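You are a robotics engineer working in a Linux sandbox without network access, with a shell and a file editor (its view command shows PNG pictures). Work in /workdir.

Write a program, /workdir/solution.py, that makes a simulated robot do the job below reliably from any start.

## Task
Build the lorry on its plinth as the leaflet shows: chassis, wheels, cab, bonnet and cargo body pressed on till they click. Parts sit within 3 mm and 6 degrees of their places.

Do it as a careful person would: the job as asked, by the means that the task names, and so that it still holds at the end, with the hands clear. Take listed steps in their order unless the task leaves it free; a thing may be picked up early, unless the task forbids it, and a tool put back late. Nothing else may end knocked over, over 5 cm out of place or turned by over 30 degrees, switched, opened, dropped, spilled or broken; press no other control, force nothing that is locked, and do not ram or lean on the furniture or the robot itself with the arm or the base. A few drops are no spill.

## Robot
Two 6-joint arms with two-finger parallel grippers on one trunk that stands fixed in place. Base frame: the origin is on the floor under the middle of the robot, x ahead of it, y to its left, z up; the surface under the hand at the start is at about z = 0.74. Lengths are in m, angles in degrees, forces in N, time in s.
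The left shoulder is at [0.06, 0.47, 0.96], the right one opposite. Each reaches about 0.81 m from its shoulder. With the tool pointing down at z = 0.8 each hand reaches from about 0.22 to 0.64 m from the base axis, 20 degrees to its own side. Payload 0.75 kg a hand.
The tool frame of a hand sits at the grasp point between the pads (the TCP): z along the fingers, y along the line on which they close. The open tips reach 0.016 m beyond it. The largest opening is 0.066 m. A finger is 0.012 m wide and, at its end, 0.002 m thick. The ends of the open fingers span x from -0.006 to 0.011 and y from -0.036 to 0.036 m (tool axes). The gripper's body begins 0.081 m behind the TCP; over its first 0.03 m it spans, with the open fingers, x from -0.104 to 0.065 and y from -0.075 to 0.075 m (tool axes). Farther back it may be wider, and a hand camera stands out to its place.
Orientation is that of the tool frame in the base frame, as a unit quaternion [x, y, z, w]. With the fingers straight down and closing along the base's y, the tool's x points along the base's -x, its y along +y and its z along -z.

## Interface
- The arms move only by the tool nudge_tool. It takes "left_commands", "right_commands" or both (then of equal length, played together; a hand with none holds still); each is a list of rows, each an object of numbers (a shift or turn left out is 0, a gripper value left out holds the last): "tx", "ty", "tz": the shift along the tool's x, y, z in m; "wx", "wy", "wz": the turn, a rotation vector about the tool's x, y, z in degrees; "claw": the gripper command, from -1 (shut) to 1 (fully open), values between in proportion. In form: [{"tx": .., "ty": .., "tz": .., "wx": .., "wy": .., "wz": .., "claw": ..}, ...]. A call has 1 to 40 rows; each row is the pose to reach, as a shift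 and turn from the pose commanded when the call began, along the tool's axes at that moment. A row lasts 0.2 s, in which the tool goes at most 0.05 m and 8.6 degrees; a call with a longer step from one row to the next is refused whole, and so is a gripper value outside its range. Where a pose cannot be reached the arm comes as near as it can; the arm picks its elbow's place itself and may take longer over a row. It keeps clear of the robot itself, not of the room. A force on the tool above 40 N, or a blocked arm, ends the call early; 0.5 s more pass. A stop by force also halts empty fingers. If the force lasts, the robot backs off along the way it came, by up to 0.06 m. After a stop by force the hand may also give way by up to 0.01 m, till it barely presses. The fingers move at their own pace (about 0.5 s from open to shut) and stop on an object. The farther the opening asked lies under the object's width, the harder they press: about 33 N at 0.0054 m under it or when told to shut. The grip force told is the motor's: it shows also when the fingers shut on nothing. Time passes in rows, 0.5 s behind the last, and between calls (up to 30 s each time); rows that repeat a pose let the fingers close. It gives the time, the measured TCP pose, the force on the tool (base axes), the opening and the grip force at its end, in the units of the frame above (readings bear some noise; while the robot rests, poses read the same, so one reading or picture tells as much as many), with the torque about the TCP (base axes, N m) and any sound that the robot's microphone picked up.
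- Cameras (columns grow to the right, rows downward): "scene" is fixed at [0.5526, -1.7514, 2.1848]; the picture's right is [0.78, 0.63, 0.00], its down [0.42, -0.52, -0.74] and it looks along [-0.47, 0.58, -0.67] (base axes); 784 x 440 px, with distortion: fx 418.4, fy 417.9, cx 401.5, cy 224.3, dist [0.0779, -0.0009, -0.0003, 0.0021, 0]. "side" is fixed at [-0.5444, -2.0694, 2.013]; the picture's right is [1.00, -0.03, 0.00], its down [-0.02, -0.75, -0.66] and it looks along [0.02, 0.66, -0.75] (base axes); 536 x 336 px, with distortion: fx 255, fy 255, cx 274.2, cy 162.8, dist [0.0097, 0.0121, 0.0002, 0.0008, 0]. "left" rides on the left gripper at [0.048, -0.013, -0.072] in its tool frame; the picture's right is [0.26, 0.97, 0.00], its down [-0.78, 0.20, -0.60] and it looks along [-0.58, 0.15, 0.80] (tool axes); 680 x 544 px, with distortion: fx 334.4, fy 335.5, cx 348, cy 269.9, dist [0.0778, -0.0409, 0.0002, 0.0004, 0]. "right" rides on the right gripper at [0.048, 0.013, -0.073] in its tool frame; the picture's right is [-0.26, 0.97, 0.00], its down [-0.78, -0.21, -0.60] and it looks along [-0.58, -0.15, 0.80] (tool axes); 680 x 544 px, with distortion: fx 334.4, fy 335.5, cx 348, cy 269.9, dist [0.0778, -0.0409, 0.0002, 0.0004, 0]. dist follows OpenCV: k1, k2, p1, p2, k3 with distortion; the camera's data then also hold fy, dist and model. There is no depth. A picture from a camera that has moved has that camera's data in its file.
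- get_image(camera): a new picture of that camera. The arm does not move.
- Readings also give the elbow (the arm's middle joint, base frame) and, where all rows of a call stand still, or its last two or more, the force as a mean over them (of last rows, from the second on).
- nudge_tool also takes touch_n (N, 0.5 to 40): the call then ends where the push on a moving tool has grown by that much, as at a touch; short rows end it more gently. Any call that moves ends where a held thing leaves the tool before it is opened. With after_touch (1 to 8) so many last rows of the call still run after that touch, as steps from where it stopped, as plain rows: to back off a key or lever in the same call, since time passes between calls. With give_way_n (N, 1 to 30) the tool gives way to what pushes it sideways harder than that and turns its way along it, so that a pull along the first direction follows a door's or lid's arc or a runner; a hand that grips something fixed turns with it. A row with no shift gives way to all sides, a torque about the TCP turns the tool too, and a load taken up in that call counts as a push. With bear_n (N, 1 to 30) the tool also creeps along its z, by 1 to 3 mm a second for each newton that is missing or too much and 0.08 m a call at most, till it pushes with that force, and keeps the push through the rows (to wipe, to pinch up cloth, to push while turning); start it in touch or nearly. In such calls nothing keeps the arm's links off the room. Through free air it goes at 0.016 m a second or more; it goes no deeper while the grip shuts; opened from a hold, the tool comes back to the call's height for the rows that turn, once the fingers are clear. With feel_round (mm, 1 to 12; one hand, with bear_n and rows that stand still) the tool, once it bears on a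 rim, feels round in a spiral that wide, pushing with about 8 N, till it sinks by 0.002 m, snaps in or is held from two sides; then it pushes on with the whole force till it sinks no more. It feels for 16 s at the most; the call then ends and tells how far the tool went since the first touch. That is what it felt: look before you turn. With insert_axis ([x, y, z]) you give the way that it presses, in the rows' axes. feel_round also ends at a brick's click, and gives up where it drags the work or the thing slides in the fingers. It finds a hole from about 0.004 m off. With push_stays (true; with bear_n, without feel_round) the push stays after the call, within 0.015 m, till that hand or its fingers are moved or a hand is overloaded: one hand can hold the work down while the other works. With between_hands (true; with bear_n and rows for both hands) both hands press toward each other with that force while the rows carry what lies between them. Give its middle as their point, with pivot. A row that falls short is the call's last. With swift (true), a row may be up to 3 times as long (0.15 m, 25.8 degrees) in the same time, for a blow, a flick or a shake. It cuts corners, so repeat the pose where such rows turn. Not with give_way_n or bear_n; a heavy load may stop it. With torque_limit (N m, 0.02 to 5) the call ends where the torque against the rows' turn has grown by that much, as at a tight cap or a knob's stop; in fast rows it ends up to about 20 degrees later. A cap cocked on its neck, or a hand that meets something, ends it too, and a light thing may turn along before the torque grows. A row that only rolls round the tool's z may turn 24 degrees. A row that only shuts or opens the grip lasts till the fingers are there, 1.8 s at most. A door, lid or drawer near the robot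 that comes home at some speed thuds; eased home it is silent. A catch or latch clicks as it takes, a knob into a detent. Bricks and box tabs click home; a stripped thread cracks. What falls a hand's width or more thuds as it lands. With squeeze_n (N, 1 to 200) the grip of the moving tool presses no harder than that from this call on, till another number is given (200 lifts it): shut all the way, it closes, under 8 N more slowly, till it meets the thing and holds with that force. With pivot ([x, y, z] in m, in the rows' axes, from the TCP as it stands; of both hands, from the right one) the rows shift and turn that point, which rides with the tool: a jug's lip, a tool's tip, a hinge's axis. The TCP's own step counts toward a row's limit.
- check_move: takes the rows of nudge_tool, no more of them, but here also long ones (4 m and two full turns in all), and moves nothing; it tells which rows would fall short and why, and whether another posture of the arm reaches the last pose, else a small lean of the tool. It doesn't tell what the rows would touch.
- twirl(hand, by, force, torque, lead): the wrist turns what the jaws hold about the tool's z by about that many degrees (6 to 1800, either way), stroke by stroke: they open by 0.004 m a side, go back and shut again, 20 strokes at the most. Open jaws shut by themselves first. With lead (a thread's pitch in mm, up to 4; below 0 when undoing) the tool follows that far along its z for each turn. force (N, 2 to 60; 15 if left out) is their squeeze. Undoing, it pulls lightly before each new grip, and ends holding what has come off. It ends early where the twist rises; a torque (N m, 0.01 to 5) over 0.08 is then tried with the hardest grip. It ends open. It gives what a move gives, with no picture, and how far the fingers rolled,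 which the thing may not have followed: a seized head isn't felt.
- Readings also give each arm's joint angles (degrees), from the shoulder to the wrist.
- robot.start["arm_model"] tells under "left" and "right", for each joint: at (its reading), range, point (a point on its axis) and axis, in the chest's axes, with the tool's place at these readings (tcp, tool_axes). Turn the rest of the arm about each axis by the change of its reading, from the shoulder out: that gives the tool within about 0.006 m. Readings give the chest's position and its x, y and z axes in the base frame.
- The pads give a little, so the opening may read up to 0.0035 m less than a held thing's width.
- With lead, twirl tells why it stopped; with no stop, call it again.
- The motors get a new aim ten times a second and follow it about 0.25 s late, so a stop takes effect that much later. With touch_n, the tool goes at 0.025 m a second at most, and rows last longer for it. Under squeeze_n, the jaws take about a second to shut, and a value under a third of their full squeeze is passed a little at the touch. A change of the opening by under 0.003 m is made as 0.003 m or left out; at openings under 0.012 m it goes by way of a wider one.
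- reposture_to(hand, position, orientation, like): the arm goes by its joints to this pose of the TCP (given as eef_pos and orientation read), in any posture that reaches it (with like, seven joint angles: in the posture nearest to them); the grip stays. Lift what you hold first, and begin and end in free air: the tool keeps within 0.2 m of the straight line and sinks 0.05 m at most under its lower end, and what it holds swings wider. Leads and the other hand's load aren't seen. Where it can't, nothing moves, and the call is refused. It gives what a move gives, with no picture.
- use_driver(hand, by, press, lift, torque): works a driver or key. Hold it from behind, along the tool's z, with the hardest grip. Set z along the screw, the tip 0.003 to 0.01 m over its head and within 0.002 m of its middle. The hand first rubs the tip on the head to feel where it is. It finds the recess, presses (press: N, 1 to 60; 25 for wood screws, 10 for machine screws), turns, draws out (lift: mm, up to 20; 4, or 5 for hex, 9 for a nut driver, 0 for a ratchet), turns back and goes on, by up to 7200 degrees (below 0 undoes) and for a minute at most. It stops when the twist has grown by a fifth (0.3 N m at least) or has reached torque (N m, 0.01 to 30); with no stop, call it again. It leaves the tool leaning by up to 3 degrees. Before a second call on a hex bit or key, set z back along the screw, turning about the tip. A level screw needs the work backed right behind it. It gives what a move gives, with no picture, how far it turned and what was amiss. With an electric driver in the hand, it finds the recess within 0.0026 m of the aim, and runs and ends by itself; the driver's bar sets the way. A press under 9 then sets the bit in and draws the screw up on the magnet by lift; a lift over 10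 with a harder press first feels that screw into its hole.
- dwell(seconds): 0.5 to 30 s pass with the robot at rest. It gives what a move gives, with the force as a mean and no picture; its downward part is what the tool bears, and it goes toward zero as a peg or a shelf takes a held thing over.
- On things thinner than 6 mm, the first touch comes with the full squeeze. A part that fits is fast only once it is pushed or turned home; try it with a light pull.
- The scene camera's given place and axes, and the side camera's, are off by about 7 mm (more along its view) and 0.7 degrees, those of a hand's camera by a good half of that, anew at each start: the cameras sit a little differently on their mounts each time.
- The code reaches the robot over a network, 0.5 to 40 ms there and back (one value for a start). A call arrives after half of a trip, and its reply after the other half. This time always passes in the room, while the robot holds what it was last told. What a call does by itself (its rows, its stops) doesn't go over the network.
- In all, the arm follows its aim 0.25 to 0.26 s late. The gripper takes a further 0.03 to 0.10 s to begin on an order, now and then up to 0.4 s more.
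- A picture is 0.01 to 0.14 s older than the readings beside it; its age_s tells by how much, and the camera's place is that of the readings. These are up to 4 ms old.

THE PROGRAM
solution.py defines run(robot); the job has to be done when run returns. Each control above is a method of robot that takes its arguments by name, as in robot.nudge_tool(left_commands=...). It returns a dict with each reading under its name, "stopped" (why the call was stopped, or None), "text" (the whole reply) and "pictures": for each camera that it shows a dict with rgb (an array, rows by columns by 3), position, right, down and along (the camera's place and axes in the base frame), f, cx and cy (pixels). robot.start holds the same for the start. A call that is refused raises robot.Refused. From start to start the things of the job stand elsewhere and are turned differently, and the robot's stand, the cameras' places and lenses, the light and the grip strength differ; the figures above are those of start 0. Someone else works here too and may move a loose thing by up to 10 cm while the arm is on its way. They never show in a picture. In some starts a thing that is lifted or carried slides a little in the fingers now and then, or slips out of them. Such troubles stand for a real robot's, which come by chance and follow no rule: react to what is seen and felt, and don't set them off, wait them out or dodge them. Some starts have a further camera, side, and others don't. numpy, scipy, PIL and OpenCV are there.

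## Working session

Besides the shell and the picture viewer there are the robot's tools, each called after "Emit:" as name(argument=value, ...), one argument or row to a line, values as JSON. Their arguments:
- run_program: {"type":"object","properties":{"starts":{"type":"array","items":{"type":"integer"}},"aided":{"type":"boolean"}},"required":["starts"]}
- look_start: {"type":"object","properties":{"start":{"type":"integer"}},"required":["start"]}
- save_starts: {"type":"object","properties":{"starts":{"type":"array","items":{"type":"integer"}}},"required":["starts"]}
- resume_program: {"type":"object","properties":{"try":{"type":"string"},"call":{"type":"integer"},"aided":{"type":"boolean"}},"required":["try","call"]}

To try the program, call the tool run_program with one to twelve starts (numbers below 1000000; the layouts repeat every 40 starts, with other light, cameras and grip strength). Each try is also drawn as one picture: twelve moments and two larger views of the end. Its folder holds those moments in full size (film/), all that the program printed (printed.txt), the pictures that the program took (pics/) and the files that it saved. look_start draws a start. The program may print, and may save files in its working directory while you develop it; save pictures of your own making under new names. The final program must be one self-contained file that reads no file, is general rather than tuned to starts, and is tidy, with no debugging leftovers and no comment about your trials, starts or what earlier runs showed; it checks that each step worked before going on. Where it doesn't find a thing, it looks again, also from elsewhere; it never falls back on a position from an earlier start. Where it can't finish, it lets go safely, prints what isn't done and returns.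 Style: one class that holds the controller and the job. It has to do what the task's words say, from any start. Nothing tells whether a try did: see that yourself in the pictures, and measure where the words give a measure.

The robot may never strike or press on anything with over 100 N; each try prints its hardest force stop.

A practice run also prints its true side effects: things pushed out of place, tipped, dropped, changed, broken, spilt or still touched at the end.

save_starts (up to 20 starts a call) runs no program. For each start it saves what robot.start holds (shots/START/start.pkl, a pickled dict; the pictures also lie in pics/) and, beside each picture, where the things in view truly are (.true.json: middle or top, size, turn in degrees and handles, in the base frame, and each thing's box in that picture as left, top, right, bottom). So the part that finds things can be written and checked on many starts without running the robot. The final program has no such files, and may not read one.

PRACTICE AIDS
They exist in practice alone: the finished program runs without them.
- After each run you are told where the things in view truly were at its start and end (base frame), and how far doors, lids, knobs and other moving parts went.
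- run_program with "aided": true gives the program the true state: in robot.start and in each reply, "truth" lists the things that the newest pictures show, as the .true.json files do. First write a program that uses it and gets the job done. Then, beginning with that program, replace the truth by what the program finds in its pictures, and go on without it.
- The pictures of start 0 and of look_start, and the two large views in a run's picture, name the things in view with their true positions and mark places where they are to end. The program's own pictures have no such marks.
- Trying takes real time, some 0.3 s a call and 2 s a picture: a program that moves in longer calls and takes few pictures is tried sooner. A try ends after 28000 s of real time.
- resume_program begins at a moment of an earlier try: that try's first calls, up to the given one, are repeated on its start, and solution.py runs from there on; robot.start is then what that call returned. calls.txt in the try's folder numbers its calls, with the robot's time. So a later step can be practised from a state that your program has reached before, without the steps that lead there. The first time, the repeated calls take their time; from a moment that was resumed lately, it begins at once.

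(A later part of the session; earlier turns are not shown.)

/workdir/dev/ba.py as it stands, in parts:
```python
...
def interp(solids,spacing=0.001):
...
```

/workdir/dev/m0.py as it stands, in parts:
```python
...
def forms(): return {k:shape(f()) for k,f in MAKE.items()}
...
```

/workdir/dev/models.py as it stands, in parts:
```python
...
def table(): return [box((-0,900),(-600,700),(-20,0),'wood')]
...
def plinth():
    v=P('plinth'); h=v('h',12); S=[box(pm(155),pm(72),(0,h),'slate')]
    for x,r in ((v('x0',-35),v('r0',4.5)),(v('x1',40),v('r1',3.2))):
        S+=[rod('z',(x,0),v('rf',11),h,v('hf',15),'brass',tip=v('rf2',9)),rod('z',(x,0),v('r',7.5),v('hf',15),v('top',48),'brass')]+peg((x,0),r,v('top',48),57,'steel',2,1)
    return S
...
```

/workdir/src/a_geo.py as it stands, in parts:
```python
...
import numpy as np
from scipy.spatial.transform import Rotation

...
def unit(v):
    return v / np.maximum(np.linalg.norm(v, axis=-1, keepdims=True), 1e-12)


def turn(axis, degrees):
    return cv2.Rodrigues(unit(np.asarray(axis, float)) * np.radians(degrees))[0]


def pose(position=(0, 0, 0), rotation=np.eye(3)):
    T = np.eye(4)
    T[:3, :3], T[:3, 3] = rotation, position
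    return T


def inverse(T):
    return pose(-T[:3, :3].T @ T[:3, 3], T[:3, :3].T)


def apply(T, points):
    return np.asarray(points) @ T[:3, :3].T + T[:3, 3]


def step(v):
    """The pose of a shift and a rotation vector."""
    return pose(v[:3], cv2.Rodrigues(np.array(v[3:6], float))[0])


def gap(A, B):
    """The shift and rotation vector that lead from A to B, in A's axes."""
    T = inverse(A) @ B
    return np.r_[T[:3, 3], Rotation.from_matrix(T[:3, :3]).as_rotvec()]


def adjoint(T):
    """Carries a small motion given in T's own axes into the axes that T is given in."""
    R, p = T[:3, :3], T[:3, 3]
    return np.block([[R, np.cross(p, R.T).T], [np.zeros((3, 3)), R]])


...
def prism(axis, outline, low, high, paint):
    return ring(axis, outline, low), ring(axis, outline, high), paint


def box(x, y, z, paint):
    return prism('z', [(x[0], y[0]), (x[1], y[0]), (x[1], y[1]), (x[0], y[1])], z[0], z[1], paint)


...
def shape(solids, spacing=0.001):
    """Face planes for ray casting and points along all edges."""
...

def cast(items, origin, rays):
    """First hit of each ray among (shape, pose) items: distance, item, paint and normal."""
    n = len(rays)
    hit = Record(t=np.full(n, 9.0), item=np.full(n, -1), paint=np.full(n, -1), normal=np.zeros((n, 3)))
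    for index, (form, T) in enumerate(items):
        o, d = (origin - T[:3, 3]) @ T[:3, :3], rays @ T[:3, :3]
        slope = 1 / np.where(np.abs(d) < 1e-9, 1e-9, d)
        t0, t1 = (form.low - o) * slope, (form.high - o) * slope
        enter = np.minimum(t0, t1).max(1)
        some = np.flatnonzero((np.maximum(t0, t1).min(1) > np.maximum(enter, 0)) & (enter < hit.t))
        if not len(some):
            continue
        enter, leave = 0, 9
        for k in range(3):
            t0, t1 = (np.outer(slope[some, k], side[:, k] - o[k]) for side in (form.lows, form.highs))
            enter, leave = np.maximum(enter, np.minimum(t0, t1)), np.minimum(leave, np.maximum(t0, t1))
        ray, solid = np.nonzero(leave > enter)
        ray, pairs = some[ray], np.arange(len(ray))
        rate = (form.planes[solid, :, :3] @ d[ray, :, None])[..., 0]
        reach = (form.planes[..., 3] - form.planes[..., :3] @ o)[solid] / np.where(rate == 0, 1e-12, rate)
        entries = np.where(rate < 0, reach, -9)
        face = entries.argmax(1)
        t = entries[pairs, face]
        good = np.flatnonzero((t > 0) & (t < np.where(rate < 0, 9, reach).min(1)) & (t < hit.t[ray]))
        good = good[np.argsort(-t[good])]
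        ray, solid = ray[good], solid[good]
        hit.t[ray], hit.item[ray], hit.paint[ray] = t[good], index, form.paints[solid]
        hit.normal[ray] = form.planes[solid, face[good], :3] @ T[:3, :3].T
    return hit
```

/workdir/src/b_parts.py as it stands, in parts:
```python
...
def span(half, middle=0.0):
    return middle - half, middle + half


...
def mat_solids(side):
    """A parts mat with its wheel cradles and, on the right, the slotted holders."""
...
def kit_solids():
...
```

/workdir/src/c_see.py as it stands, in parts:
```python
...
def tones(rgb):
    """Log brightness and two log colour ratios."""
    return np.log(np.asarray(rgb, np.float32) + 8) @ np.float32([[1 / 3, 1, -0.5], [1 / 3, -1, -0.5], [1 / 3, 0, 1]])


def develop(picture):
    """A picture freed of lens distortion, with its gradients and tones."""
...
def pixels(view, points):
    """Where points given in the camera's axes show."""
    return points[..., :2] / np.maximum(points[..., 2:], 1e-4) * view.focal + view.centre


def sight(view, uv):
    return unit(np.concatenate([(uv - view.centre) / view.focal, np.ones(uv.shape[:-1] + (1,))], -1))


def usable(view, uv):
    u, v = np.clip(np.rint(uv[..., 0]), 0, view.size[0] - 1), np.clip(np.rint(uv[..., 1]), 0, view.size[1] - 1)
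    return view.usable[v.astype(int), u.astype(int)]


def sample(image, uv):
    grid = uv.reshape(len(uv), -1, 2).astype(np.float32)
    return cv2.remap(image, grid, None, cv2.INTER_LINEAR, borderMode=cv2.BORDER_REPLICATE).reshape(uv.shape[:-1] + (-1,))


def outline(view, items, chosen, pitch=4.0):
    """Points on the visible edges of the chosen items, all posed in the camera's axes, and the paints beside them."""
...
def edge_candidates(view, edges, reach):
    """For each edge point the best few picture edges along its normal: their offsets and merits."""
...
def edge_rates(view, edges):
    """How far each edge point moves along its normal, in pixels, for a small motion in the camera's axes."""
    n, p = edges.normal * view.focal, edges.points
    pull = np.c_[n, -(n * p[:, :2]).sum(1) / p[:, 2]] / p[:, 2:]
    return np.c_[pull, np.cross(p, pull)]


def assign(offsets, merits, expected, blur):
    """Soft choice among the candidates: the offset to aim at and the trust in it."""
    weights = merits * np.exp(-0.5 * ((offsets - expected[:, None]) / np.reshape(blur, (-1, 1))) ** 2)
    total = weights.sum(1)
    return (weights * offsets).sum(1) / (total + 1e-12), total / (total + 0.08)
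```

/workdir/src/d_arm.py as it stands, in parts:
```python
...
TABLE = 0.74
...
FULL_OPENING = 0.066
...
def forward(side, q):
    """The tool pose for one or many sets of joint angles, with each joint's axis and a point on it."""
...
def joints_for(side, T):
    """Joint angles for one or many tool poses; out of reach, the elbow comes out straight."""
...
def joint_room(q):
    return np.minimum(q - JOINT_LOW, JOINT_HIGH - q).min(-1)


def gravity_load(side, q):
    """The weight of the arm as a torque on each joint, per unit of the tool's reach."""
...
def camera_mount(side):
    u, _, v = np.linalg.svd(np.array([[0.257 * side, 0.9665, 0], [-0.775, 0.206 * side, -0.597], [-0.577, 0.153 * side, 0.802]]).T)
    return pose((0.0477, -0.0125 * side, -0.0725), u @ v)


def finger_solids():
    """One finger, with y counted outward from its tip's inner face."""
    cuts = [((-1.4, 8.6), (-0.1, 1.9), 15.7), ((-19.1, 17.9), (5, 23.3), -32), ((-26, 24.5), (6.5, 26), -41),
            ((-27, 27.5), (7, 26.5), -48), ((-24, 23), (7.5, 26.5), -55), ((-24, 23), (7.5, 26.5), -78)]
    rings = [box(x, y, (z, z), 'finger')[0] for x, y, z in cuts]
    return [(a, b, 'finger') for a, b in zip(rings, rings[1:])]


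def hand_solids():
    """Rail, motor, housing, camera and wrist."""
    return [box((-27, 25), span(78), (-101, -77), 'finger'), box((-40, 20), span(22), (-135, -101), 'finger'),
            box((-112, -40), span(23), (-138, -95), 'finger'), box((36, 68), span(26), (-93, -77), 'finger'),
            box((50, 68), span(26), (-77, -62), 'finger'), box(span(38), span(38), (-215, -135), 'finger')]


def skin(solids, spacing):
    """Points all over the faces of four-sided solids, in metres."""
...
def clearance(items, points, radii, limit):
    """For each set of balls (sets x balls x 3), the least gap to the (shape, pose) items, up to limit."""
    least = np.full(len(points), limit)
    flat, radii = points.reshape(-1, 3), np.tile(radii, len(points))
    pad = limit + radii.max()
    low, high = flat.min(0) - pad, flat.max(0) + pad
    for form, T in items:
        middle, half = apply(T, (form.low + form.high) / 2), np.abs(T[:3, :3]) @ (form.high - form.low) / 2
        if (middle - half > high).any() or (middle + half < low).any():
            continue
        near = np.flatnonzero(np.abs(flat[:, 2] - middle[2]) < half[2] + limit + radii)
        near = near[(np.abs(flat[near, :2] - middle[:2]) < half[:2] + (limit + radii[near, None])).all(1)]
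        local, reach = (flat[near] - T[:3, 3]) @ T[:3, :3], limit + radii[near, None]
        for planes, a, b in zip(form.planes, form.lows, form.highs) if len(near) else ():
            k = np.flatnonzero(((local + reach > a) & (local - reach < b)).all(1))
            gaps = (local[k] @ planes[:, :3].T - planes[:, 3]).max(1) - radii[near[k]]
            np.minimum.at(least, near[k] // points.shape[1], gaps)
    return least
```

```bash
cd /workdir && cat > src/e_state.py <<'E'


# ---------------------------------------------------------------- the controller and the job

CALIBRATION = np.radians(np.r_[[1.5, 1, 1, 2.5, 2, 2.5], [0.01, 0.5, 0.5, 0.3, 0.3, 0.01], [0.17] * 3, [0.4] * 3])
VIEW_NOISE = np.array([0.0003] * 3 + [0.001] * 3)
WIDE_FIT = ((20, (10, 6, 4)), (9, (3, 2)), (4, (1.4, 1)))
FINE_FIT = ((10, (5, 3, 2)), (4, (1.4, 1)))
PARK = np.array([0, -22, 118, 0, 80, 0.0])


class Setback(Exception):
    """A step did not go as planned."""


class LorryBuilder:
    """Finds the parts with the hand cameras, and fits them one by one in the leaflet's order."""

    def __init__(self, robot):
        self.robot = robot
        self.forms = {kind: shape(solids) for kind, solids in kit_solids().items()}
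        self.forms.update({'left mat': shape(mat_solids(1)), 'right mat': shape(mat_solids(-1)),
                           'blade': shape(finger_solids()[:1]), 'knuckle': shape(finger_solids()[1:], 0.1)})
        self.table = shape([box((180, 900), span(800), (-30, 0), 'wood')], 9), pose(Z * TABLE)
        self.platform = shape([box((-400, 180), span(600), (600, 840), 'finger')], 9), np.eye(4)
        self.leaflet = shape([prism('y', [(215, 0), (400, 0), (400, 275), (350, 275)], -800, 800, 'cream')], 9)
        self.finger_skin = np.vstack([skin(finger_solids()[:1], 3.5), skin(finger_solids()[1:], 10)])
        self.hand_skin = skin(hand_solids(), 14)
        self.covariance = np.diag(np.tile(CALIBRATION, 2) ** 2)
        self.bodies, self.mats, self.plinth, self.sounds = [], [], None, ''
        self.arms = self.left, self.right = [
            Record(name=name, side=side, slot=slot, calibration=np.zeros(18), mount=camera_mount(side), command=None,
                   lag=np.array([[-0.15, -1.5, -0.45, -0.1, -0.3, -0.2], [0.15, -0.05, 0.4, 0.1, 0.2, 0.2]]),
                   claw=1.0, held=None, adrift=True)
            for name, side, slot in (('left', 1, 0), ('right', -1, 18))]
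        self.read(robot.start)

    # ------------------------------------------------------------ what is known: arms, cameras and bodies

    def read(self, reply):
        self.reply = reply
        for arm in self.arms:
            arm.reading = pose(reply[arm.name + '_eef_pos'], Rotation.from_quat(reply[arm.name + '_orientation']).as_matrix())
            arm.q, arm.width = joints_for(arm.side, arm.reading), reply[arm.name + '_gripper_width']

    def misreading(self, arm, q):
        return np.degrees(arm.calibration[:6] + arm.calibration[6:12] * gravity_load(arm.side, q))

    def tool(self, arm, q=None):
        """Where the tool truly is at a reading."""
        q = arm.q if q is None else q
        return forward(arm.side, q + self.misreading(arm, q)).tool

    def joints(self, arm, T):
        """The reading at which the tool truly is at T."""
        q = joints_for(arm.side, T)
        return q - self.misreading(arm, q)

    def add_body(self, kind):
        body = Record(kind=kind, form=self.forms[kind], slot=len(self.covariance), parent=None, T=np.eye(4),
                      found=False, fitted=False, score=0.0, seen=0)
        self.covariance = block_diag(self.covariance, np.eye(6))
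        self.bodies.append(body)
        return body

    def doubt(self, body, millimetres, degrees):
        """Restarts a body's uncertainty, in its parent's axes."""
        k = slice(body.slot, body.slot + 6)
        self.covariance[k], self.covariance[:, k] = 0, 0
        self.covariance[k, k] = np.diag(np.r_[np.ones(3) * millimetres / 1000, np.radians(np.ones(3) * degrees)] ** 2)

    def where(self, body):
        if body.parent is None:
            return body.T
        return (self.plinth.T if body.parent is self.plinth else self.tool(body.parent)) @ body.T

    def middle(self, body):
        return apply(self.where(body), centre(body.form))

    def attach(self, body, parent):
        """Lets a body ride on an arm, on the plinth or on nothing from now on."""
        T = self.where(body)
        body.parent, body.T = parent, np.eye(4)
        body.T = inverse(self.where(body)) @ T
        for arm in self.arms:
            arm.held = body if arm is parent else None if arm.held is body else arm.held

    def items(self, but=()):
        return [(b.form, self.where(b)) for b in self.bodies if b.found and not any(b is other for other in but)]

    def correct(self, change):
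        for arm in self.arms:
            arm.calibration += change[arm.slot:arm.slot + 18]
        for body in self.bodies:
            pivot = pose(apply(body.T, centre(body.form)))
            body.T = pivot @ step(change[body.slot:body.slot + 6]) @ inverse(pivot) @ body.T

    # ------------------------------------------------------------ looking

    def look(self, arm):
        picture = self.robot.get_image(camera=arm.name)['pictures'][arm.name]
        u, _, v = np.linalg.svd(np.array([picture[axis] for axis in ('right', 'down', 'along')], float).T)
        view = develop(picture)
        view.arm, view.opening, view.error = arm, arm.width, np.zeros(6)
        view.q = joints_for(arm.side, pose(picture['position'], u @ v) @ inverse(arm.mount))
        view.cast[1:] = np.median(view.tones[-100:-40, np.r_[10:60, -60:-10]], (0, 1))[1:] - TONES[PAINTS.index('finger'), 1:]
        return view

    def camera(self, view):
        return self.tool(view.arm, view.q) @ step(view.error) @ view.arm.mount @ step(view.arm.calibration[12:])

    def scene(self, view, column=0, size=0):
        """All that a view shows, in the camera's axes, and (with size) how it moves there as the state changes."""
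        arm, to_camera = view.arm, inverse(self.camera(view))
        tool = inverse(arm.mount @ step(arm.calibration[12:]))
        items, owners = [(self.table[0], to_camera @ self.table[1])], [None]
        for flip in (1, -1):
            finger = tool @ pose(Y * flip * view.opening / 2, np.diag([1, flip, 1]))
            items += [(self.forms['blade'], finger), (self.forms['knuckle'], finger)]
            owners += [arm, None]
        for body in self.bodies:
            if body.found:
                items.append((body.form, tool @ body.T if body.parent is arm else to_camera @ self.where(body)))
                owners.append(body)
        if not size:
            return items, owners
        on_hand = np.zeros((6, size))
        on_hand[:, arm.slot + 12:arm.slot + 18] = -np.eye(6)
        in_room = on_hand - adjoint(to_camera) @ self.arm_rates(arm, view.q, size)
        in_room[:, column:column + 6] = -adjoint(tool)
        rates = []
        for owner, (_, T) in zip(owners, items):
            rates.append(on_hand if owner is arm or owner is None or owner.parent is arm else in_room)
            while owner is not None and owner is not arm:
                own = np.zeros((6, size))
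                if hasattr(owner, 'form'):
                    T = T @ inverse(owner.T)
                    own[:, owner.slot:owner.slot + 6] = adjoint(T @ pose(apply(owner.T, centre(owner.form))))
                else:
                    own = adjoint(to_camera) @ self.arm_rates(owner, owner.q, size)
                rates[-1], owner = rates[-1] + own, getattr(owner, 'parent', None)
        return items, owners, rates

    def arm_rates(self, arm, q, size):
        chain, rates = forward(arm.side, q + self.misreading(arm, q)), np.zeros((6, size))
        twists = np.c_[np.cross(chain.points, chain.axes), chain.axes].T
        rates[:, arm.slot:arm.slot + 12] = np.c_[twists, twists * gravity_load(arm.side, q)]
        return rates

    def balance(self, view):
        """Takes the picture's exposure and colour cast from the surfaces that should show in it."""
        uv = pixel_grid((0, 0), view.size, 16)
        paint = cast(self.scene(view)[0], np.zeros(3), sight(view, uv)).paint
        known = np.isin(paint, [PAINTS.index(name) for name in ('mat', 'slate', 'olive', 'tan')]) & usable(view, uv)
        if known.sum() > 30:
            view.cast = np.median(sample(view.tones, uv[known]) - TONES[paint[known]], 0)

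    def edge_terms(self, views, reach, only):
        """For each view and thing in it: its edge points' candidates, and how they move with the state."""
        terms, first = [], len(self.covariance)
        for k, view in enumerate(views):
            items, owners, rates = self.scene(view, first + 6 * k, first + 6 * len(views))
            chosen = [i for i, owner in enumerate(owners) if owner is not None and (only is None or owner is only)]
            edges = outline(view, items, chosen, 3.0)
            if len(edges.uv):
                offsets, merits = edge_candidates(view, edges, reach)
                motion = edge_rates(view, edges)
                terms += [Record(owner=owners[i], offsets=offsets[m], merits=merits[m], motion=motion[m], rates=rates[i], heed=1.0)
                          for i, m in ((i, edges.item == i) for i in chosen) if m.any()]
        return terms

    def adjust(self, views, schedule=FINE_FIT, only=None):
        """Fits the arms' calibration and all poses, or only one body's pose, to the edges in the views."""
        first = len(self.covariance)
        prior = block_diag(self.covariance, np.diag(np.tile(VIEW_NOISE, len(views)) ** 2))
        moved = np.concatenate([np.zeros(first)] + [view.error for view in views])
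        free = np.arange(len(prior)) if only is None else only.slot + np.arange(6)
        information = np.linalg.inv(prior[np.ix_(free, free)])
        for reach, blurs in schedule:
            for view in views if only is None else ():
                self.balance(view)
            terms, change = self.edge_terms(views, reach, only), np.zeros(len(prior))
            for blur in np.repeat(blurs, 3):
                matrix, pull = information.copy(), -information @ moved[free]
                for term in terms:
                    aim, term.trust = assign(term.offsets, term.merits, term.motion @ (term.rates @ change), blur)
                    weights = term.trust * np.clip(term.trust.mean() * 6 - 1.2, 0.02, 1) / blur ** 2 / (1 + len(aim) / 80)
                    rates, weighted = term.rates[:, free], term.motion.T * weights
                    matrix += rates.T @ (weighted @ term.motion @ rates)
                    pull += rates.T @ (weighted @ aim)
                change[free] = np.linalg.solve(matrix, pull)
            self.correct(change)
            moved += change
            for view, error in zip(views, moved[first:].reshape(-1, 6)):
                view.error = error.copy()
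        if only is None:
            self.covariance = np.linalg.inv(matrix)[:first, :first]
        for body in self.bodies if only is None else [only]:
            trust = np.concatenate([np.zeros(0)] + [term.trust for term in terms if term.owner is body])
            body.seen, body.score = len(trust), trust.sum() / (len(trust) + 1)

    def observe(self, arm, schedule=FINE_FIT):
        for k in range(arm.slot, arm.slot + 6):
            self.covariance[k, k] += np.radians(0.025) ** 2
        view = self.look(arm)
        self.adjust([view], schedule)
        return view
E
cat > src/g_move.py <<'E'

    # ------------------------------------------------------------ moving

    def play(self, tracks, **options):
        """Sends (arm, commanded poses) tracks in step; tells whether they ran to their end."""
        for begin in range(0, max(len(poses) for _, poses in tracks), 40):
            end, rows = min(begin + 40, max(len(poses) for _, poses in tracks)), {}
            for arm, poses in tracks:
                poses = [poses[min(k, len(poses) - 1)] for k in range(begin, end)]
                shifts = [gap(arm.command, T) * ([1] * 3 + [180 / np.pi] * 3) for T in poses]
                rows[arm.name + '_commands'] = [dict(zip(('tx', 'ty', 'tz', 'wx', 'wy', 'wz'), map(float, v)), claw=arm.claw)
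                                                for v in shifts]
                arm.command = poses[-1]
            self.read(self.robot.nudge_tool(**rows, **options))
            self.sounds += ' '.join(line for line in self.reply['text'].splitlines() if 'click' in line)
            if 'now the measured one' in self.reply['text'] or self.reply['stopped']:
                for arm, _ in tracks:
                    arm.command, arm.adrift = arm.reading, True
                return not self.reply['stopped']
        return True

    def lead(self, arm, q, drift):
        """How far the command has to lead soft joints that drift up (1), down (-1) or not at all."""
        falling, rising = arm.lag[:, None] - np.array([[[0, 0.85, 0.2, 0.2, 0.2, 0]], [[0, 0.3, 0.2, 0.2, 0.2, 0]]]) * gravity_load(arm.side, q)
        return (rising + falling) / 2 + drift * (rising - falling) / 2

    def track(self, arm, waypoints, pace):
        """Commanded poses that take the readings through the waypoints, and the joints' drift at the end."""
        path = [arm.q]
        for q in waypoints:
            line = np.linspace(path[-1], q, 9)
            tools = forward(arm.side, line).tool
            strides = np.array([gap(A, B) for A, B in zip(tools, tools[1:])]).reshape(-1, 2, 3)
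            path += list(np.linspace(path[-1], q, int(8 * (np.linalg.norm(strides, axis=2) / [0.032, 0.11]).max() / pace) + 2)[1:])
        drifts = [np.zeros(6)]
        for change in np.diff(path, axis=0):
            drifts.append(np.clip(drifts[-1] + change / 0.1, -1, 1))
        path, drifts = np.array(path[1:] + path[-1:] * 2), np.array(drifts[1:] + drifts[-1:] + drifts[:1])
        return self.bridged(arm.command, forward(arm.side, path + self.lead(arm, path, drifts)).tool), drifts[-2]

    @staticmethod
    def bridged(start, poses):
        """The poses, with others in between wherever a row would be too long."""
        rows = [start]
        for T in poses:
            last, v = rows[-1], gap(rows[-1], T)
            count = int(max(np.linalg.norm(v[:3]) / 0.048, np.linalg.norm(v[3:]) / 0.145)) + 1
            rows += [last @ step(v * k / count) for k in range(1, count + 1)]
        return rows[1:]

    def follow(self, arm, waypoints, pace=1.0, learn=True):
        poses, drift = self.track(arm, waypoints, pace)
        if not self.play([(arm, poses)]):
            raise Setback(self.reply['stopped'])
        if learn:
            arm.lag += 0.3 * np.clip(waypoints[-1] - arm.q, -0.4, 0.4) * np.array([drift == -1, drift == 1])

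    def line(self, arm, T, start=None):
        """Waypoints of the straight way to T."""
        start = self.tool(arm) if start is None else start
        v = gap(start, T)
        count = int(np.linalg.norm(v[:3]) / 0.012) + 1
        return list(self.joints(arm, np.array([start @ step(v * k / count) for k in range(1, count + 1)])))

    def settle(self, arm, T, within=0.0007):
        """Goes straight to a pose nearby, and corrects until the readings agree."""
        for _ in range(4):
            error = gap(self.tool(arm), T)
            if np.linalg.norm(error[:3]) < within and np.linalg.norm(error[3:]) < within * 12:
                return
            self.follow(arm, self.line(arm, T), 0.4)

    def open_to(self, arm, width, **options):
        arm.claw = float(np.clip(2 * width / FULL_OPENING - 1, -1, 1))
        return self.play([(arm, [arm.command] * 2)], **options)

    def park(self, arm):
        """Takes an arm out of the way; there, an absolute move makes its commanded pose known again."""
        if arm.command is not None and np.abs(arm.q - PARK).max() > 4:
            self.travel(arm, PARK)
        if arm.adrift:
            arm.command, arm.adrift = forward(arm.side, PARK).tool, False
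            self.read(self.robot.reposture_to(hand=arm.name, position=arm.command[:3, 3].tolist(), like=np.insert(PARK, 2, 0).tolist(),
                                              orientation=Rotation.from_matrix(arm.command[:3, :3]).as_quat().tolist()))

    # ------------------------------------------------------------ keeping clear

    def obstacles(self, but=()):
        fixed = [self.table, self.platform] + [(self.leaflet, pose((mat.T[0, 3], 0, TABLE))) for mat in self.mats if mat.found][:1]
        return fixed + self.items(but)

    def hand_balls(self, width):
        """The hand as balls in the tool's axes; they grow with the distance from the fingertips."""
        finger = self.finger_skin + Y * width / 2
        points = np.vstack([finger, finger * [1, -1, 1], self.hand_skin])
        return points, np.interp(-points[:, 2], [0.0, 0.04, 0.1], [0, 0.002, 0.006])

    def room(self, arm, q, width, items, limit=0.008, load=None):
        """The least gap between the items and an arm, with a load (shape, pose in the hand), at each of many readings."""
        chain = forward(arm.side, q + self.misreading(arm, q))
        points, radii = self.hand_balls(width)
        if load:
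            extra = apply(load[1], load[0].points[load[0].lottery < 0.25])
            points, radii = np.vstack([points, extra]), np.r_[radii, np.zeros(len(extra))]
        points = points @ np.swapaxes(chain.tool[:, :3, :3], 1, 2) + chain.tool[:, None, :3, 3]
        forearm = np.linspace(chain.points[:, 2], chain.points[:, 3], 8, axis=1)
        return np.minimum(clearance(items, points, radii, limit), clearance(items, forearm, np.full(8, 0.04), limit))

    def travel(self, arm, q):
        """Goes to a reading by the lowest route that is clear, lifting the arm from the shoulder as far as needed."""
        items, load = self.obstacles([arm.held]), arm.held and (arm.held.form, arm.held.T)
        best = None
        for height in (0, 0.05, 0.1, 0.16, 0.22):
            top = max(self.tool(arm)[2, 3], self.tool(arm, q)[2, 3]) + height
            route = [arm.q] + [self.raised(arm, end, top) for end in (arm.q, q) if height] + [q]
            path = np.vstack([np.linspace(a, b, int(np.abs(b - a).max() / 3) + 2) for a, b in zip(route, route[1:])])
            gaps = self.room(arm, path, arm.width, items, 0.025, load)
            tips = self.tool(arm, path)[:, :3, 3]
            wanted = np.minimum(*[gaps[k] - 0.002 + 0.15 * np.linalg.norm(tips - tips[k], axis=1) for k in (0, -1)])
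            spare = (gaps - np.minimum(wanted, 0.024)).min()
            if best is None or spare > best[0]:
                best = spare, gaps.min() - min(gaps[0], gaps[-1], 0.002), route
            if spare > 0:
                break
        if best[1] < -0.001:
            raise Setback('no clear way')
        self.follow(arm, best[2][1:])

    def raised(self, arm, q, level):
        """A reading with the tool above where it is at q: straight above as far as it reaches, then from the shoulder."""
        T = self.tool(arm, q)
        for share in (1, 0.7, 0.4, 0):
            higher = self.joints(arm, pose(Z * share * (level - T[2, 3])) @ T)
            if joint_room(higher) > -3 and np.abs(higher - q).max() < 50:
                break
        reach = np.hypot(T[0, 3] - 0.06, T[1, 3] - 0.47 * arm.side)
        return higher - np.eye(6)[1] * np.degrees((1 - share) * (level - T[2, 3]) / reach)

    def face(self, arm, target, along, distance, turned=0.0):
        """Travels so that the camera looks at a point, as nearly along a direction and from a distance as it can."""
        lens = pose(rotation=turn(X, 11))
        directions = [unit(turn(axis, lean) @ along) for axis in (X, Y, X + Y, X - Y) for lean in (-30, -15, 15, 30)] + [unit(along)]
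        tools, costs = [], []
        for direction in directions:
            aimed = Rotation.align_vectors([direction], [Z])[0].as_matrix()
            for scale in (1, 0.8, 1.25):
                tools += [pose(target - direction * distance * scale, aimed @ turn(Z, roll)) @ inverse(arm.mount @ lens)
                          for roll in range(0, 360, 15)]
                costs += [(1 - direction @ unit(along)) * 2500 + abs(scale - 1) * 300] * 24
        q = self.joints(arm, np.array(tools))
        costs = costs + 0.7 * np.abs(q[:, 3]) + 0.5 * np.abs(q[:, 5] - turned) + 1e4 * (joint_room(q) < 4)
        items, load = self.obstacles([arm.held]), arm.held and (arm.held.form, arm.held.T)
        for some in np.array_split(np.argsort(costs)[:(costs < 1e4).sum()], 20):
            clear = some[self.room(arm, q[some], arm.width, items, 0.03, load) > 0.029] if len(some) else some
            if len(clear):
                return self.travel(arm, q[clear[0]])
        raise Setback('no place to look from')
E
python3 - <<'E'
s=open('/workdir/src/a_geo.py').read()
s=s.replace("from scipy.spatial.transform","from scipy.linalg import block_diag\nfrom scipy.spatial import ConvexHull\nfrom scipy.spatial.transform")
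s=s.replace("def cast(items",'''def centre(form):
    return (form.low + form.high) / 2


def cast(items''')
open('/workdir/src/a_geo.py','w').write(s)
s=open('/workdir/src/c_see.py').read()
s=s.replace("def usable(view",'''def pixel_grid(low, high, pitch):
    return np.stack(np.meshgrid(*[np.arange(a, b, pitch, float) for a, b in zip(low, high)]), -1).reshape(-1, 2)


def usable(view''')
open('/workdir/src/c_see.py','w').write(s)
s=open('/workdir/src/d_arm.py').read()
s=s.replace("apply(T, (form.low + form.high) / 2)","apply(T, centre(form))")
open('/workdir/src/d_arm.py','w').write(s)
E
cat > src/f_find.py <<'E'

    # ------------------------------------------------------------ finding things

    def match_slab(self, view, body, paint, around, radius):
        """The place near a point where a flat rectangular body covers the most of its colour in a view."""
        cell, half = 0.005, np.linalg.norm(body.form.high[:2]) + 0.005
        count, inner = 2 * int((half + radius) / cell) + 1, 2 * int(half / cell) + 1
        ground = (pixel_grid((0, 0), (count, count), 1) - count // 2) * cell + around[:2]
        points = apply(inverse(self.camera(view)), np.c_[ground, np.full(len(ground), TABLE + 0.01)])
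        uv = pixels(view, points)
        seen = sample(view.tones, uv.reshape(count, count, 2)).reshape(-1, 3)
        hit = cast(self.scene(view)[0][1:5], np.zeros(3), unit(points))
        chroma = np.linalg.norm((seen - view.cast - TONES[PAINTS.index(paint)])[:, 1:], axis=1)
        votes = np.clip((0.16 - chroma) * 20, -1, 1) * (usable(view, uv) & (hit.item < 0) & (points[:, 2] > 0.05))
        best = None
        for yaw in np.arange(-12, 13, 1.5):
            local = np.abs((pixel_grid((0, 0), (inner, inner), 1) - inner // 2) * cell @ turn(Z, yaw)[:2, :2])
            beyond = (local - body.form.high[:2]).max(1)
            template = np.where(beyond < 0, 0.3 + (beyond > -0.025), -1.0 * (beyond < 0.02))
            scores = cv2.matchTemplate(np.float32(votes).reshape(count, -1), np.float32(template).reshape(inner, -1), cv2.TM_CCORR)
            _, score, _, at = cv2.minMaxLoc(scores)
            if best is None or score > best[0]:
                best = score, pose(np.r_[around[:2] + (np.array(at) - len(scores) // 2) * cell, TABLE], turn(Z, yaw))
        return best[1]

    def find_mat(self, arm):
        """Looks at an arm's mat from several sides, which also shows how far the arm's readings are off."""
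        mat, views = self.add_body(arm.name + ' mat'), []
        self.mats.append(mat)
        target = np.array([0.44, 0.06 + 0.28 * arm.side, TABLE])
        for offset, along, distance, turned in MAT_VIEWS:
            self.face(arm, target + np.multiply(offset, [1, arm.side, 1]), np.multiply(along, [1, arm.side, 1]), distance, turned)
            view = self.look(arm)
            place = self.match_slab(view, mat, 'mat', target, 0.06 if views else 0.16)
            if not views:
                mat.T, mat.found = place, True
            self.doubt(mat, (30, 30, 0.1), (0.02, 0.02, 5))
            tool = self.tool(arm, view.q)
            view.error = gap(tool, mat.T @ inverse(place) @ tool)
            views.append(view)
            self.recalibrate(arm)
            self.adjust(views, ((30, (16, 10)),) + WIDE_FIT if len(views) < 3 else WIDE_FIT, )
            target = mat.T[:3, 3]
        return views
E
cat > dev/build.py <<'E'
import glob,sys
def source(extra=None):
    s=''.join(open(f).read() for f in sorted(glob.glob('/workdir/src/*.py')))
    return s+('\n\n'+open(extra).read() if extra else '')
def load(g):
    for k in (0,): exec(compile(source(),'/tmp/built.py','exec'),g); open('/tmp/built.py','w').write(source())
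if __name__=='__main__':
    open('/workdir/solution.py','w').write(source(sys.argv[1] if len(sys.argv)>1 else None))
E
echo done
```

```text
done
```

```bash
cd /workdir && python3 - <<'E'
s=open('src/f_find.py').read()
s=s[:s.index("    def find_mat")]+'''    def refit(self, views, schedule):
        """Calibrates the views' arms afresh on the mats and the plinth."""
        cameras = [self.camera(view) for view in views]
        for view, camera in zip(views, cameras):
            k = slice(view.arm.slot, view.arm.slot + 18)
            view.arm.calibration[:], self.covariance[k], self.covariance[:, k] = 0, 0, 0
            self.covariance[k, k] = np.diag(CALIBRATION ** 2)
            view.error = gap(self.tool(view.arm, view.q), camera @ inverse(view.arm.mount))
        for body in self.bodies:
            self.doubt(body, (40, 40, 0.1), (0.02, 0.02, 5))
        self.adjust(views, schedule)

    def find_mat(self, arm):
        """Looks at an arm's mat from several sides, which also shows how far the arm's readings are off."""
        mat, views, mirror = self.add_body(arm.name + ' mat'), [], np.array([1, arm.side, 1])
        target = np.array([0.44, 0.06 + 0.28 * arm.side, TABLE])
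        for offset, along, distance, turned in MAT_VIEWS:
            self.face(arm, target + offset * mirror, along * mirror, distance, turned)
            view = self.look(arm)
            place = self.match_slab(view, mat, 'mat', target, 0.16 if not views else 0.07 if len(views) < 3 else 0.02)
            if not views:
                mat.T, mat.found = place, True
            tool = self.tool(arm, view.q)
            view.error = gap(tool, mat.T @ inverse(place) @ tool) * (len(views) < 3)
            views.append(view)
            if len(views) <= 3:
                self.refit(views, WIDEST_FIT)
            target = mat.T[:3, 3]
            self.leaflet = self.leaflet[0], pose((target[0], 0, TABLE))
        self.refit(views, WIDE_FIT)
        self.mats.append(mat)
        self.park(arm)
        return views

    def survey(self):
        """Finds the mats and the plinth; returns the views."""
        for arm in self.arms:
            self.park(arm)
        views = self.find_mat(self.left)
        self.mats[0].found = False
        views += self.find_mat(self.right)
        self.mats[0].found = True
        self.plinth = self.add_body('plinth')
        between = (self.mats[0].T + self.mats[1].T)[:3, 3] / 2
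        self.plinth.T, self.plinth.found = self.match_slab(views[len(MAT_VIEWS) - 1], self.plinth, 'slate', between, 0.05), True
        self.refit(views, WIDEST_FIT)
        return views
'''
open('src/f_find.py','w').write(s)
s=open('src/e_state.py').read()
s=s.replace("FINE_FIT = ((10","WIDEST_FIT = ((32, (18, 12, 8)),) + WIDE_FIT\nFINE_FIT = ((10")
s=s.replace("PARK = np","""# Views of the left mat, mirrored for the right one: offset, direction, distance and the wrist's spin.
MAT_VIEWS = [((0, 0, 0), (0.4, 0, -1), 0.44, 0), ((0, 0, 0), (0.3, -0.4, -1), 0.38, 100), ((0, 0.02, 0), (0.35, 0.2, -1), 0.38, -100),
             ((0.07, 0.05, 0), (0.35, 0, -1), 0.29, 0), ((-0.07, 0.04, 0), (-0.1, 0, -1), 0.29, 0),
             ((0, -0.23, 0), (0.35, -0.55, -1), 0.38, 40)]
PARK = np""")
s=s.replace("-800, 800, 'cream')], 9)","-800, 800, 'cream')], 9), pose((0.34, 0, TABLE))")
open('src/e_state.py','w').write(s)
s=open('src/g_move.py').read()
s=s.replace("""        fixed = [self.table, self.platform] + [(self.leaflet, pose((mat.T[0, 3], 0, TABLE))) for mat in self.mats if mat.found][:1]
        return fixed + self.items(but)""","""        return [self.table, self.platform, self.leaflet] + self.items(but)""").replace("turn(X, 11)","turn(X, 16)")
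open('src/g_move.py','w').write(s)
E
cat > dev/t_survey.py <<'E'
def run(robot):
    import pickle, time
    raw = []
    get = robot.get_image
    b = LorryBuilder(robot)
    look = b.look
    class R:
        def __getattr__(s, k): return getattr(robot, k)
        def get_image(s, camera):
            r = get(camera=camera); raw.append((camera, r['pictures'][camera], {k: v for k, v in b.reply.items() if k != 'pictures'})); return r
    b.robot = R()
    t = time.time(); c = time.process_time()
    try:
        views = b.survey()
        np.set_printoptions(precision=2, suppress=True, linewidth=200)
        for arm in b.arms: print(arm.name, np.degrees(arm.calibration[:12]), arm.calibration[12:15] * 1e3, np.degrees(arm.calibration[15:]))
        for body in b.bodies: print(body.kind, (body.T[:3, 3] * 1e3).round(1), round(np.degrees(np.arctan2(body.T[1, 0], body.T[0, 0])), 1), round(body.score, 2))
    finally:
        print('real', time.time() - t, 'cpu', time.process_time() - c, 'clock', t)
        pickle.dump(raw, open('raw.pkl', 'wb'))
E
cat > dev/fake.py <<'E'
"""kinematic stand-in for the robot: checks rows, no pictures"""
import pickle,numpy as np
class Fake:
    def __init__(s,g,start):
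        s.g=g; s.start=pickle.load(open(f'/workdir/shots/{start%40}/start.pkl','rb')); s.r={k:v for k,v in s.start.items() if k!='pictures'}; s.t=0; s.calls=0
        s.cmd={h:g['pose'](s.r[h+'_eef_pos'],g['Rotation'].from_quat(s.r[h+'_orientation']).as_matrix()) for h in('left','right')}
    def put(s,h,T):
        g=s.g; s.cmd[h]=T; side=1 if h=='left' else -1; q=g['joints_for'](side,T)
        if np.abs(g['gap'](g['forward'](side,q).tool,T)).max()>1e-3 or q[4]<2: print('  FAKE: unreachable',h,q.round())
        q=q-np.array([0,-.78,0,0,0,0])+np.array([0,.575,.2,.2,.2,0])*g['gravity_load'](side,q); T=g['forward'](side,q).tool
        s.r[h+'_eef_pos']=list(T[:3,3]); s.r[h+'_orientation']=list(g['Rotation'].from_matrix(T[:3,:3]).as_quat())
    def reply(s): s.calls+=1; return dict(s.r,stopped=None,text='',time=s.t)
    def reposture_to(s,hand,position,orientation,like=None):
        s.put(hand,s.g['pose'](position,s.g['Rotation'].from_quat(orientation).as_matrix())); s.t+=3; return s.reply()
    def nudge_tool(s,left_commands=None,right_commands=None,**o):
        g=s.g
        for h,rows in (('left',left_commands),('right',right_commands)):
            if not rows: continue
            assert len(rows)<=40; T0=P=s.cmd[h]
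            for r in rows:
                T=T0@g['step'](np.r_[[r[k] for k in('tx','ty','tz')],np.radians([r[k] for k in('wx','wy','wz')])]); v=g['gap'](P,T); P=T
                assert np.linalg.norm(v[:3])<=0.05 and np.degrees(np.linalg.norm(v[3:]))<=8.6,v
                s.put(h,T); s.r[h+'_gripper_width']=max((r['claw']+1)*0.033,getattr(s,'held',{}).get(h,0))
            n=len(rows)
        s.t+=n*.2+.5; return s.reply()
E
cat > /tmp/t.py <<'E'
import sys; sys.path.insert(0,'/workdir/dev')
import build,fake; build.load(globals()); import time
np.set_printoptions(precision=2,suppress=True,linewidth=200)
t=time.time(); r=fake.Fake(globals(),5); b=LorryBuilder(r); print(time.time()-t,len(b.finger_skin),len(b.hand_skin))
for x0 in (0.36,0.56):
  b.leaflet=b.leaflet[0],pose((x0,0,TABLE))
  for arm in b.arms:
    b.park(arm); m=np.array([1,arm.side,1])
    for offset,along,d,tu in MAT_VIEWS:
        t=time.time(); T=np.array([x0,0.06+.28*arm.side,TABLE])+offset*m
        b.face(arm,T,along*m,d,tu); C=b.tool(arm)@arm.mount; print(arm.name,arm.q.round(),b.tool(arm)[:3,3],unit(T-C[:3,3]),'%.2f %.1f %.1f'%(np.linalg.norm(T-C[:3,3]),time.time()-t,r.t))
    b.park(arm)
E
python3 /tmp/t.py
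```

```text
0.18381667137145996 850 702
left [ 46. -21. 109. -10.  97.   2.] [0.24 0.33 1.08] [ 0.37  0.   -0.93] 0.44 0.1 5.5
left [-35. -49. 151.  46.  68. 102.] [0.26 0.45 1.  ] [ 0.27 -0.36 -0.89] 0.38 0.1 13.0
left [ 74. -21. 132. -43.  79. -95.] [0.25 0.3  1.01] [ 0.32  0.19 -0.93] 0.38 0.1 25.4
left [ 14.   0. 113.   0.  68.  -1.] [0.38 0.39 0.94] [ 0.33  0.   -0.94] 0.29 0.1 31.9
left [ 14.   8. 108.   6.  90.  -2.] [0.33 0.38 0.94] [-0.1  0.  -1. ] 0.29 0.1 33.6
left [ 45. -12. 116.   4.  64. -27.] [0.28 0.23 1.  ] [ 0.29 -0.46 -0.84] 0.38 0.1 36.7
right [ 63.  -1.  90. -13. 101.   5.] [ 0.24 -0.21  1.07] [ 0.37 -0.   -0.93] 0.44 0.1 46.1
right [ 10. -46. 152.  43.  44. 105.] [ 0.27 -0.34  0.99] [ 0.27  0.36 -0.89] 0.38 0.1 53.4
right [  80.   -4.  114.  -42.   77. -105.] [ 0.24 -0.19  1.01] [ 0.32 -0.19 -0.93] 0.38 0.1 65.4
right [ 35.  10. 100.  -4.  73.   7.] [ 0.38 -0.26  0.94] [ 0.33 -0.   -0.94] 0.29 0.1 71.9
right [33. 17. 94.  9. 94.  2.] [ 0.33 -0.25  0.94] [-0.1 -0.  -1. ] 0.29 0.1 73.8
right [ 58.   5.  97.   1.  66. -13.] [ 0.28 -0.11  1.  ] [ 0.29  0.46 -0.84] 0.38 0.1 76.5
left [19.  9. 75. -0. 95.  4.] [0.45 0.34 1.08] [ 0.37  0.   -0.93] 0.44 0.1 82.7
left [-12.  -7. 122.  50.  43. 109.] [0.46 0.45 1.  ] [ 0.27 -0.36 -0.89] 0.38 0.1 89.6
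left [  42.    4.  106.  -46.   63. -104.] [0.45 0.3  1.01] [ 0.32  0.19 -0.93] 0.38 0.1 101.6
left [ 9. 38. 55.  0. 88. -6.] [0.58 0.39 0.94] [ 0.33  0.   -0.94] 0.29 0.1 107.7
left [  7.  47.  43.   9. 115.   9.] [0.53 0.39 0.94] [-0.1  0.  -1. ] 0.29 0.1 109.6
left [  9.  11. 106.  58.  56.  38.] [0.48 0.26 0.98] [ 0.29 -0.46 -0.84] 0.38 0.1 113.5
right [ 36.  24.  54.  -5. 104.   6.] [ 0.45 -0.21  1.08] [ 0.37 -0.   -0.93] 0.44 0.1 120.3
right [  7.  -5. 121.  49.  34. 108.] [ 0.46 -0.33  1.  ] [ 0.27  0.36 -0.89] 0.38 0.1 127.4
right [  53.   20.   83.  -44.   75. -101.] [ 0.45 -0.18  1.01] [ 0.32 -0.19 -0.93] 0.38 0.1 139.4
right [21. 48. 37.  0. 96.  6.] [ 0.58 -0.27  0.94] [ 0.33 -0.   -0.94] 0.29 0.1 145.5
right [ 17.  52.  34.  18. 113.  37.] [ 0.53 -0.27  0.94] [-0.1 -0.  -1. ] 0.29 0.1 147.8
right [25. 26. 75. 39. 66. 27.] [ 0.49 -0.14  0.99] [ 0.29  0.46 -0.84] 0.38 0.1 150.1
```

```bash
cd /workdir && ls && wc -l src/*.py dev/*.py
```

```text
dev
pics
runs
shots
solution.py
src
start0
  137 src/a_geo.py
  134 src/b_parts.py
  108 src/c_see.py
  108 src/d_arm.py
  212 src/e_state.py
   72 src/f_find.py
  156 src/g_move.py
   94 dev/ba.py
   90 dev/base0.py
    8 dev/build.py
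   17 dev/cam.py
   48 dev/eng.py
   25 dev/fake.py
   18 dev/grip0.py
   29 dev/grip1.py
   10 dev/kin.py
   23 dev/m0.py
  108 dev/models.py
   15 dev/sheet.py
   31 dev/show.py
   20 dev/t_survey.py
   54 dev/testA.py
   15 dev/truth.py
   13 dev/up.py
 1545 total
```

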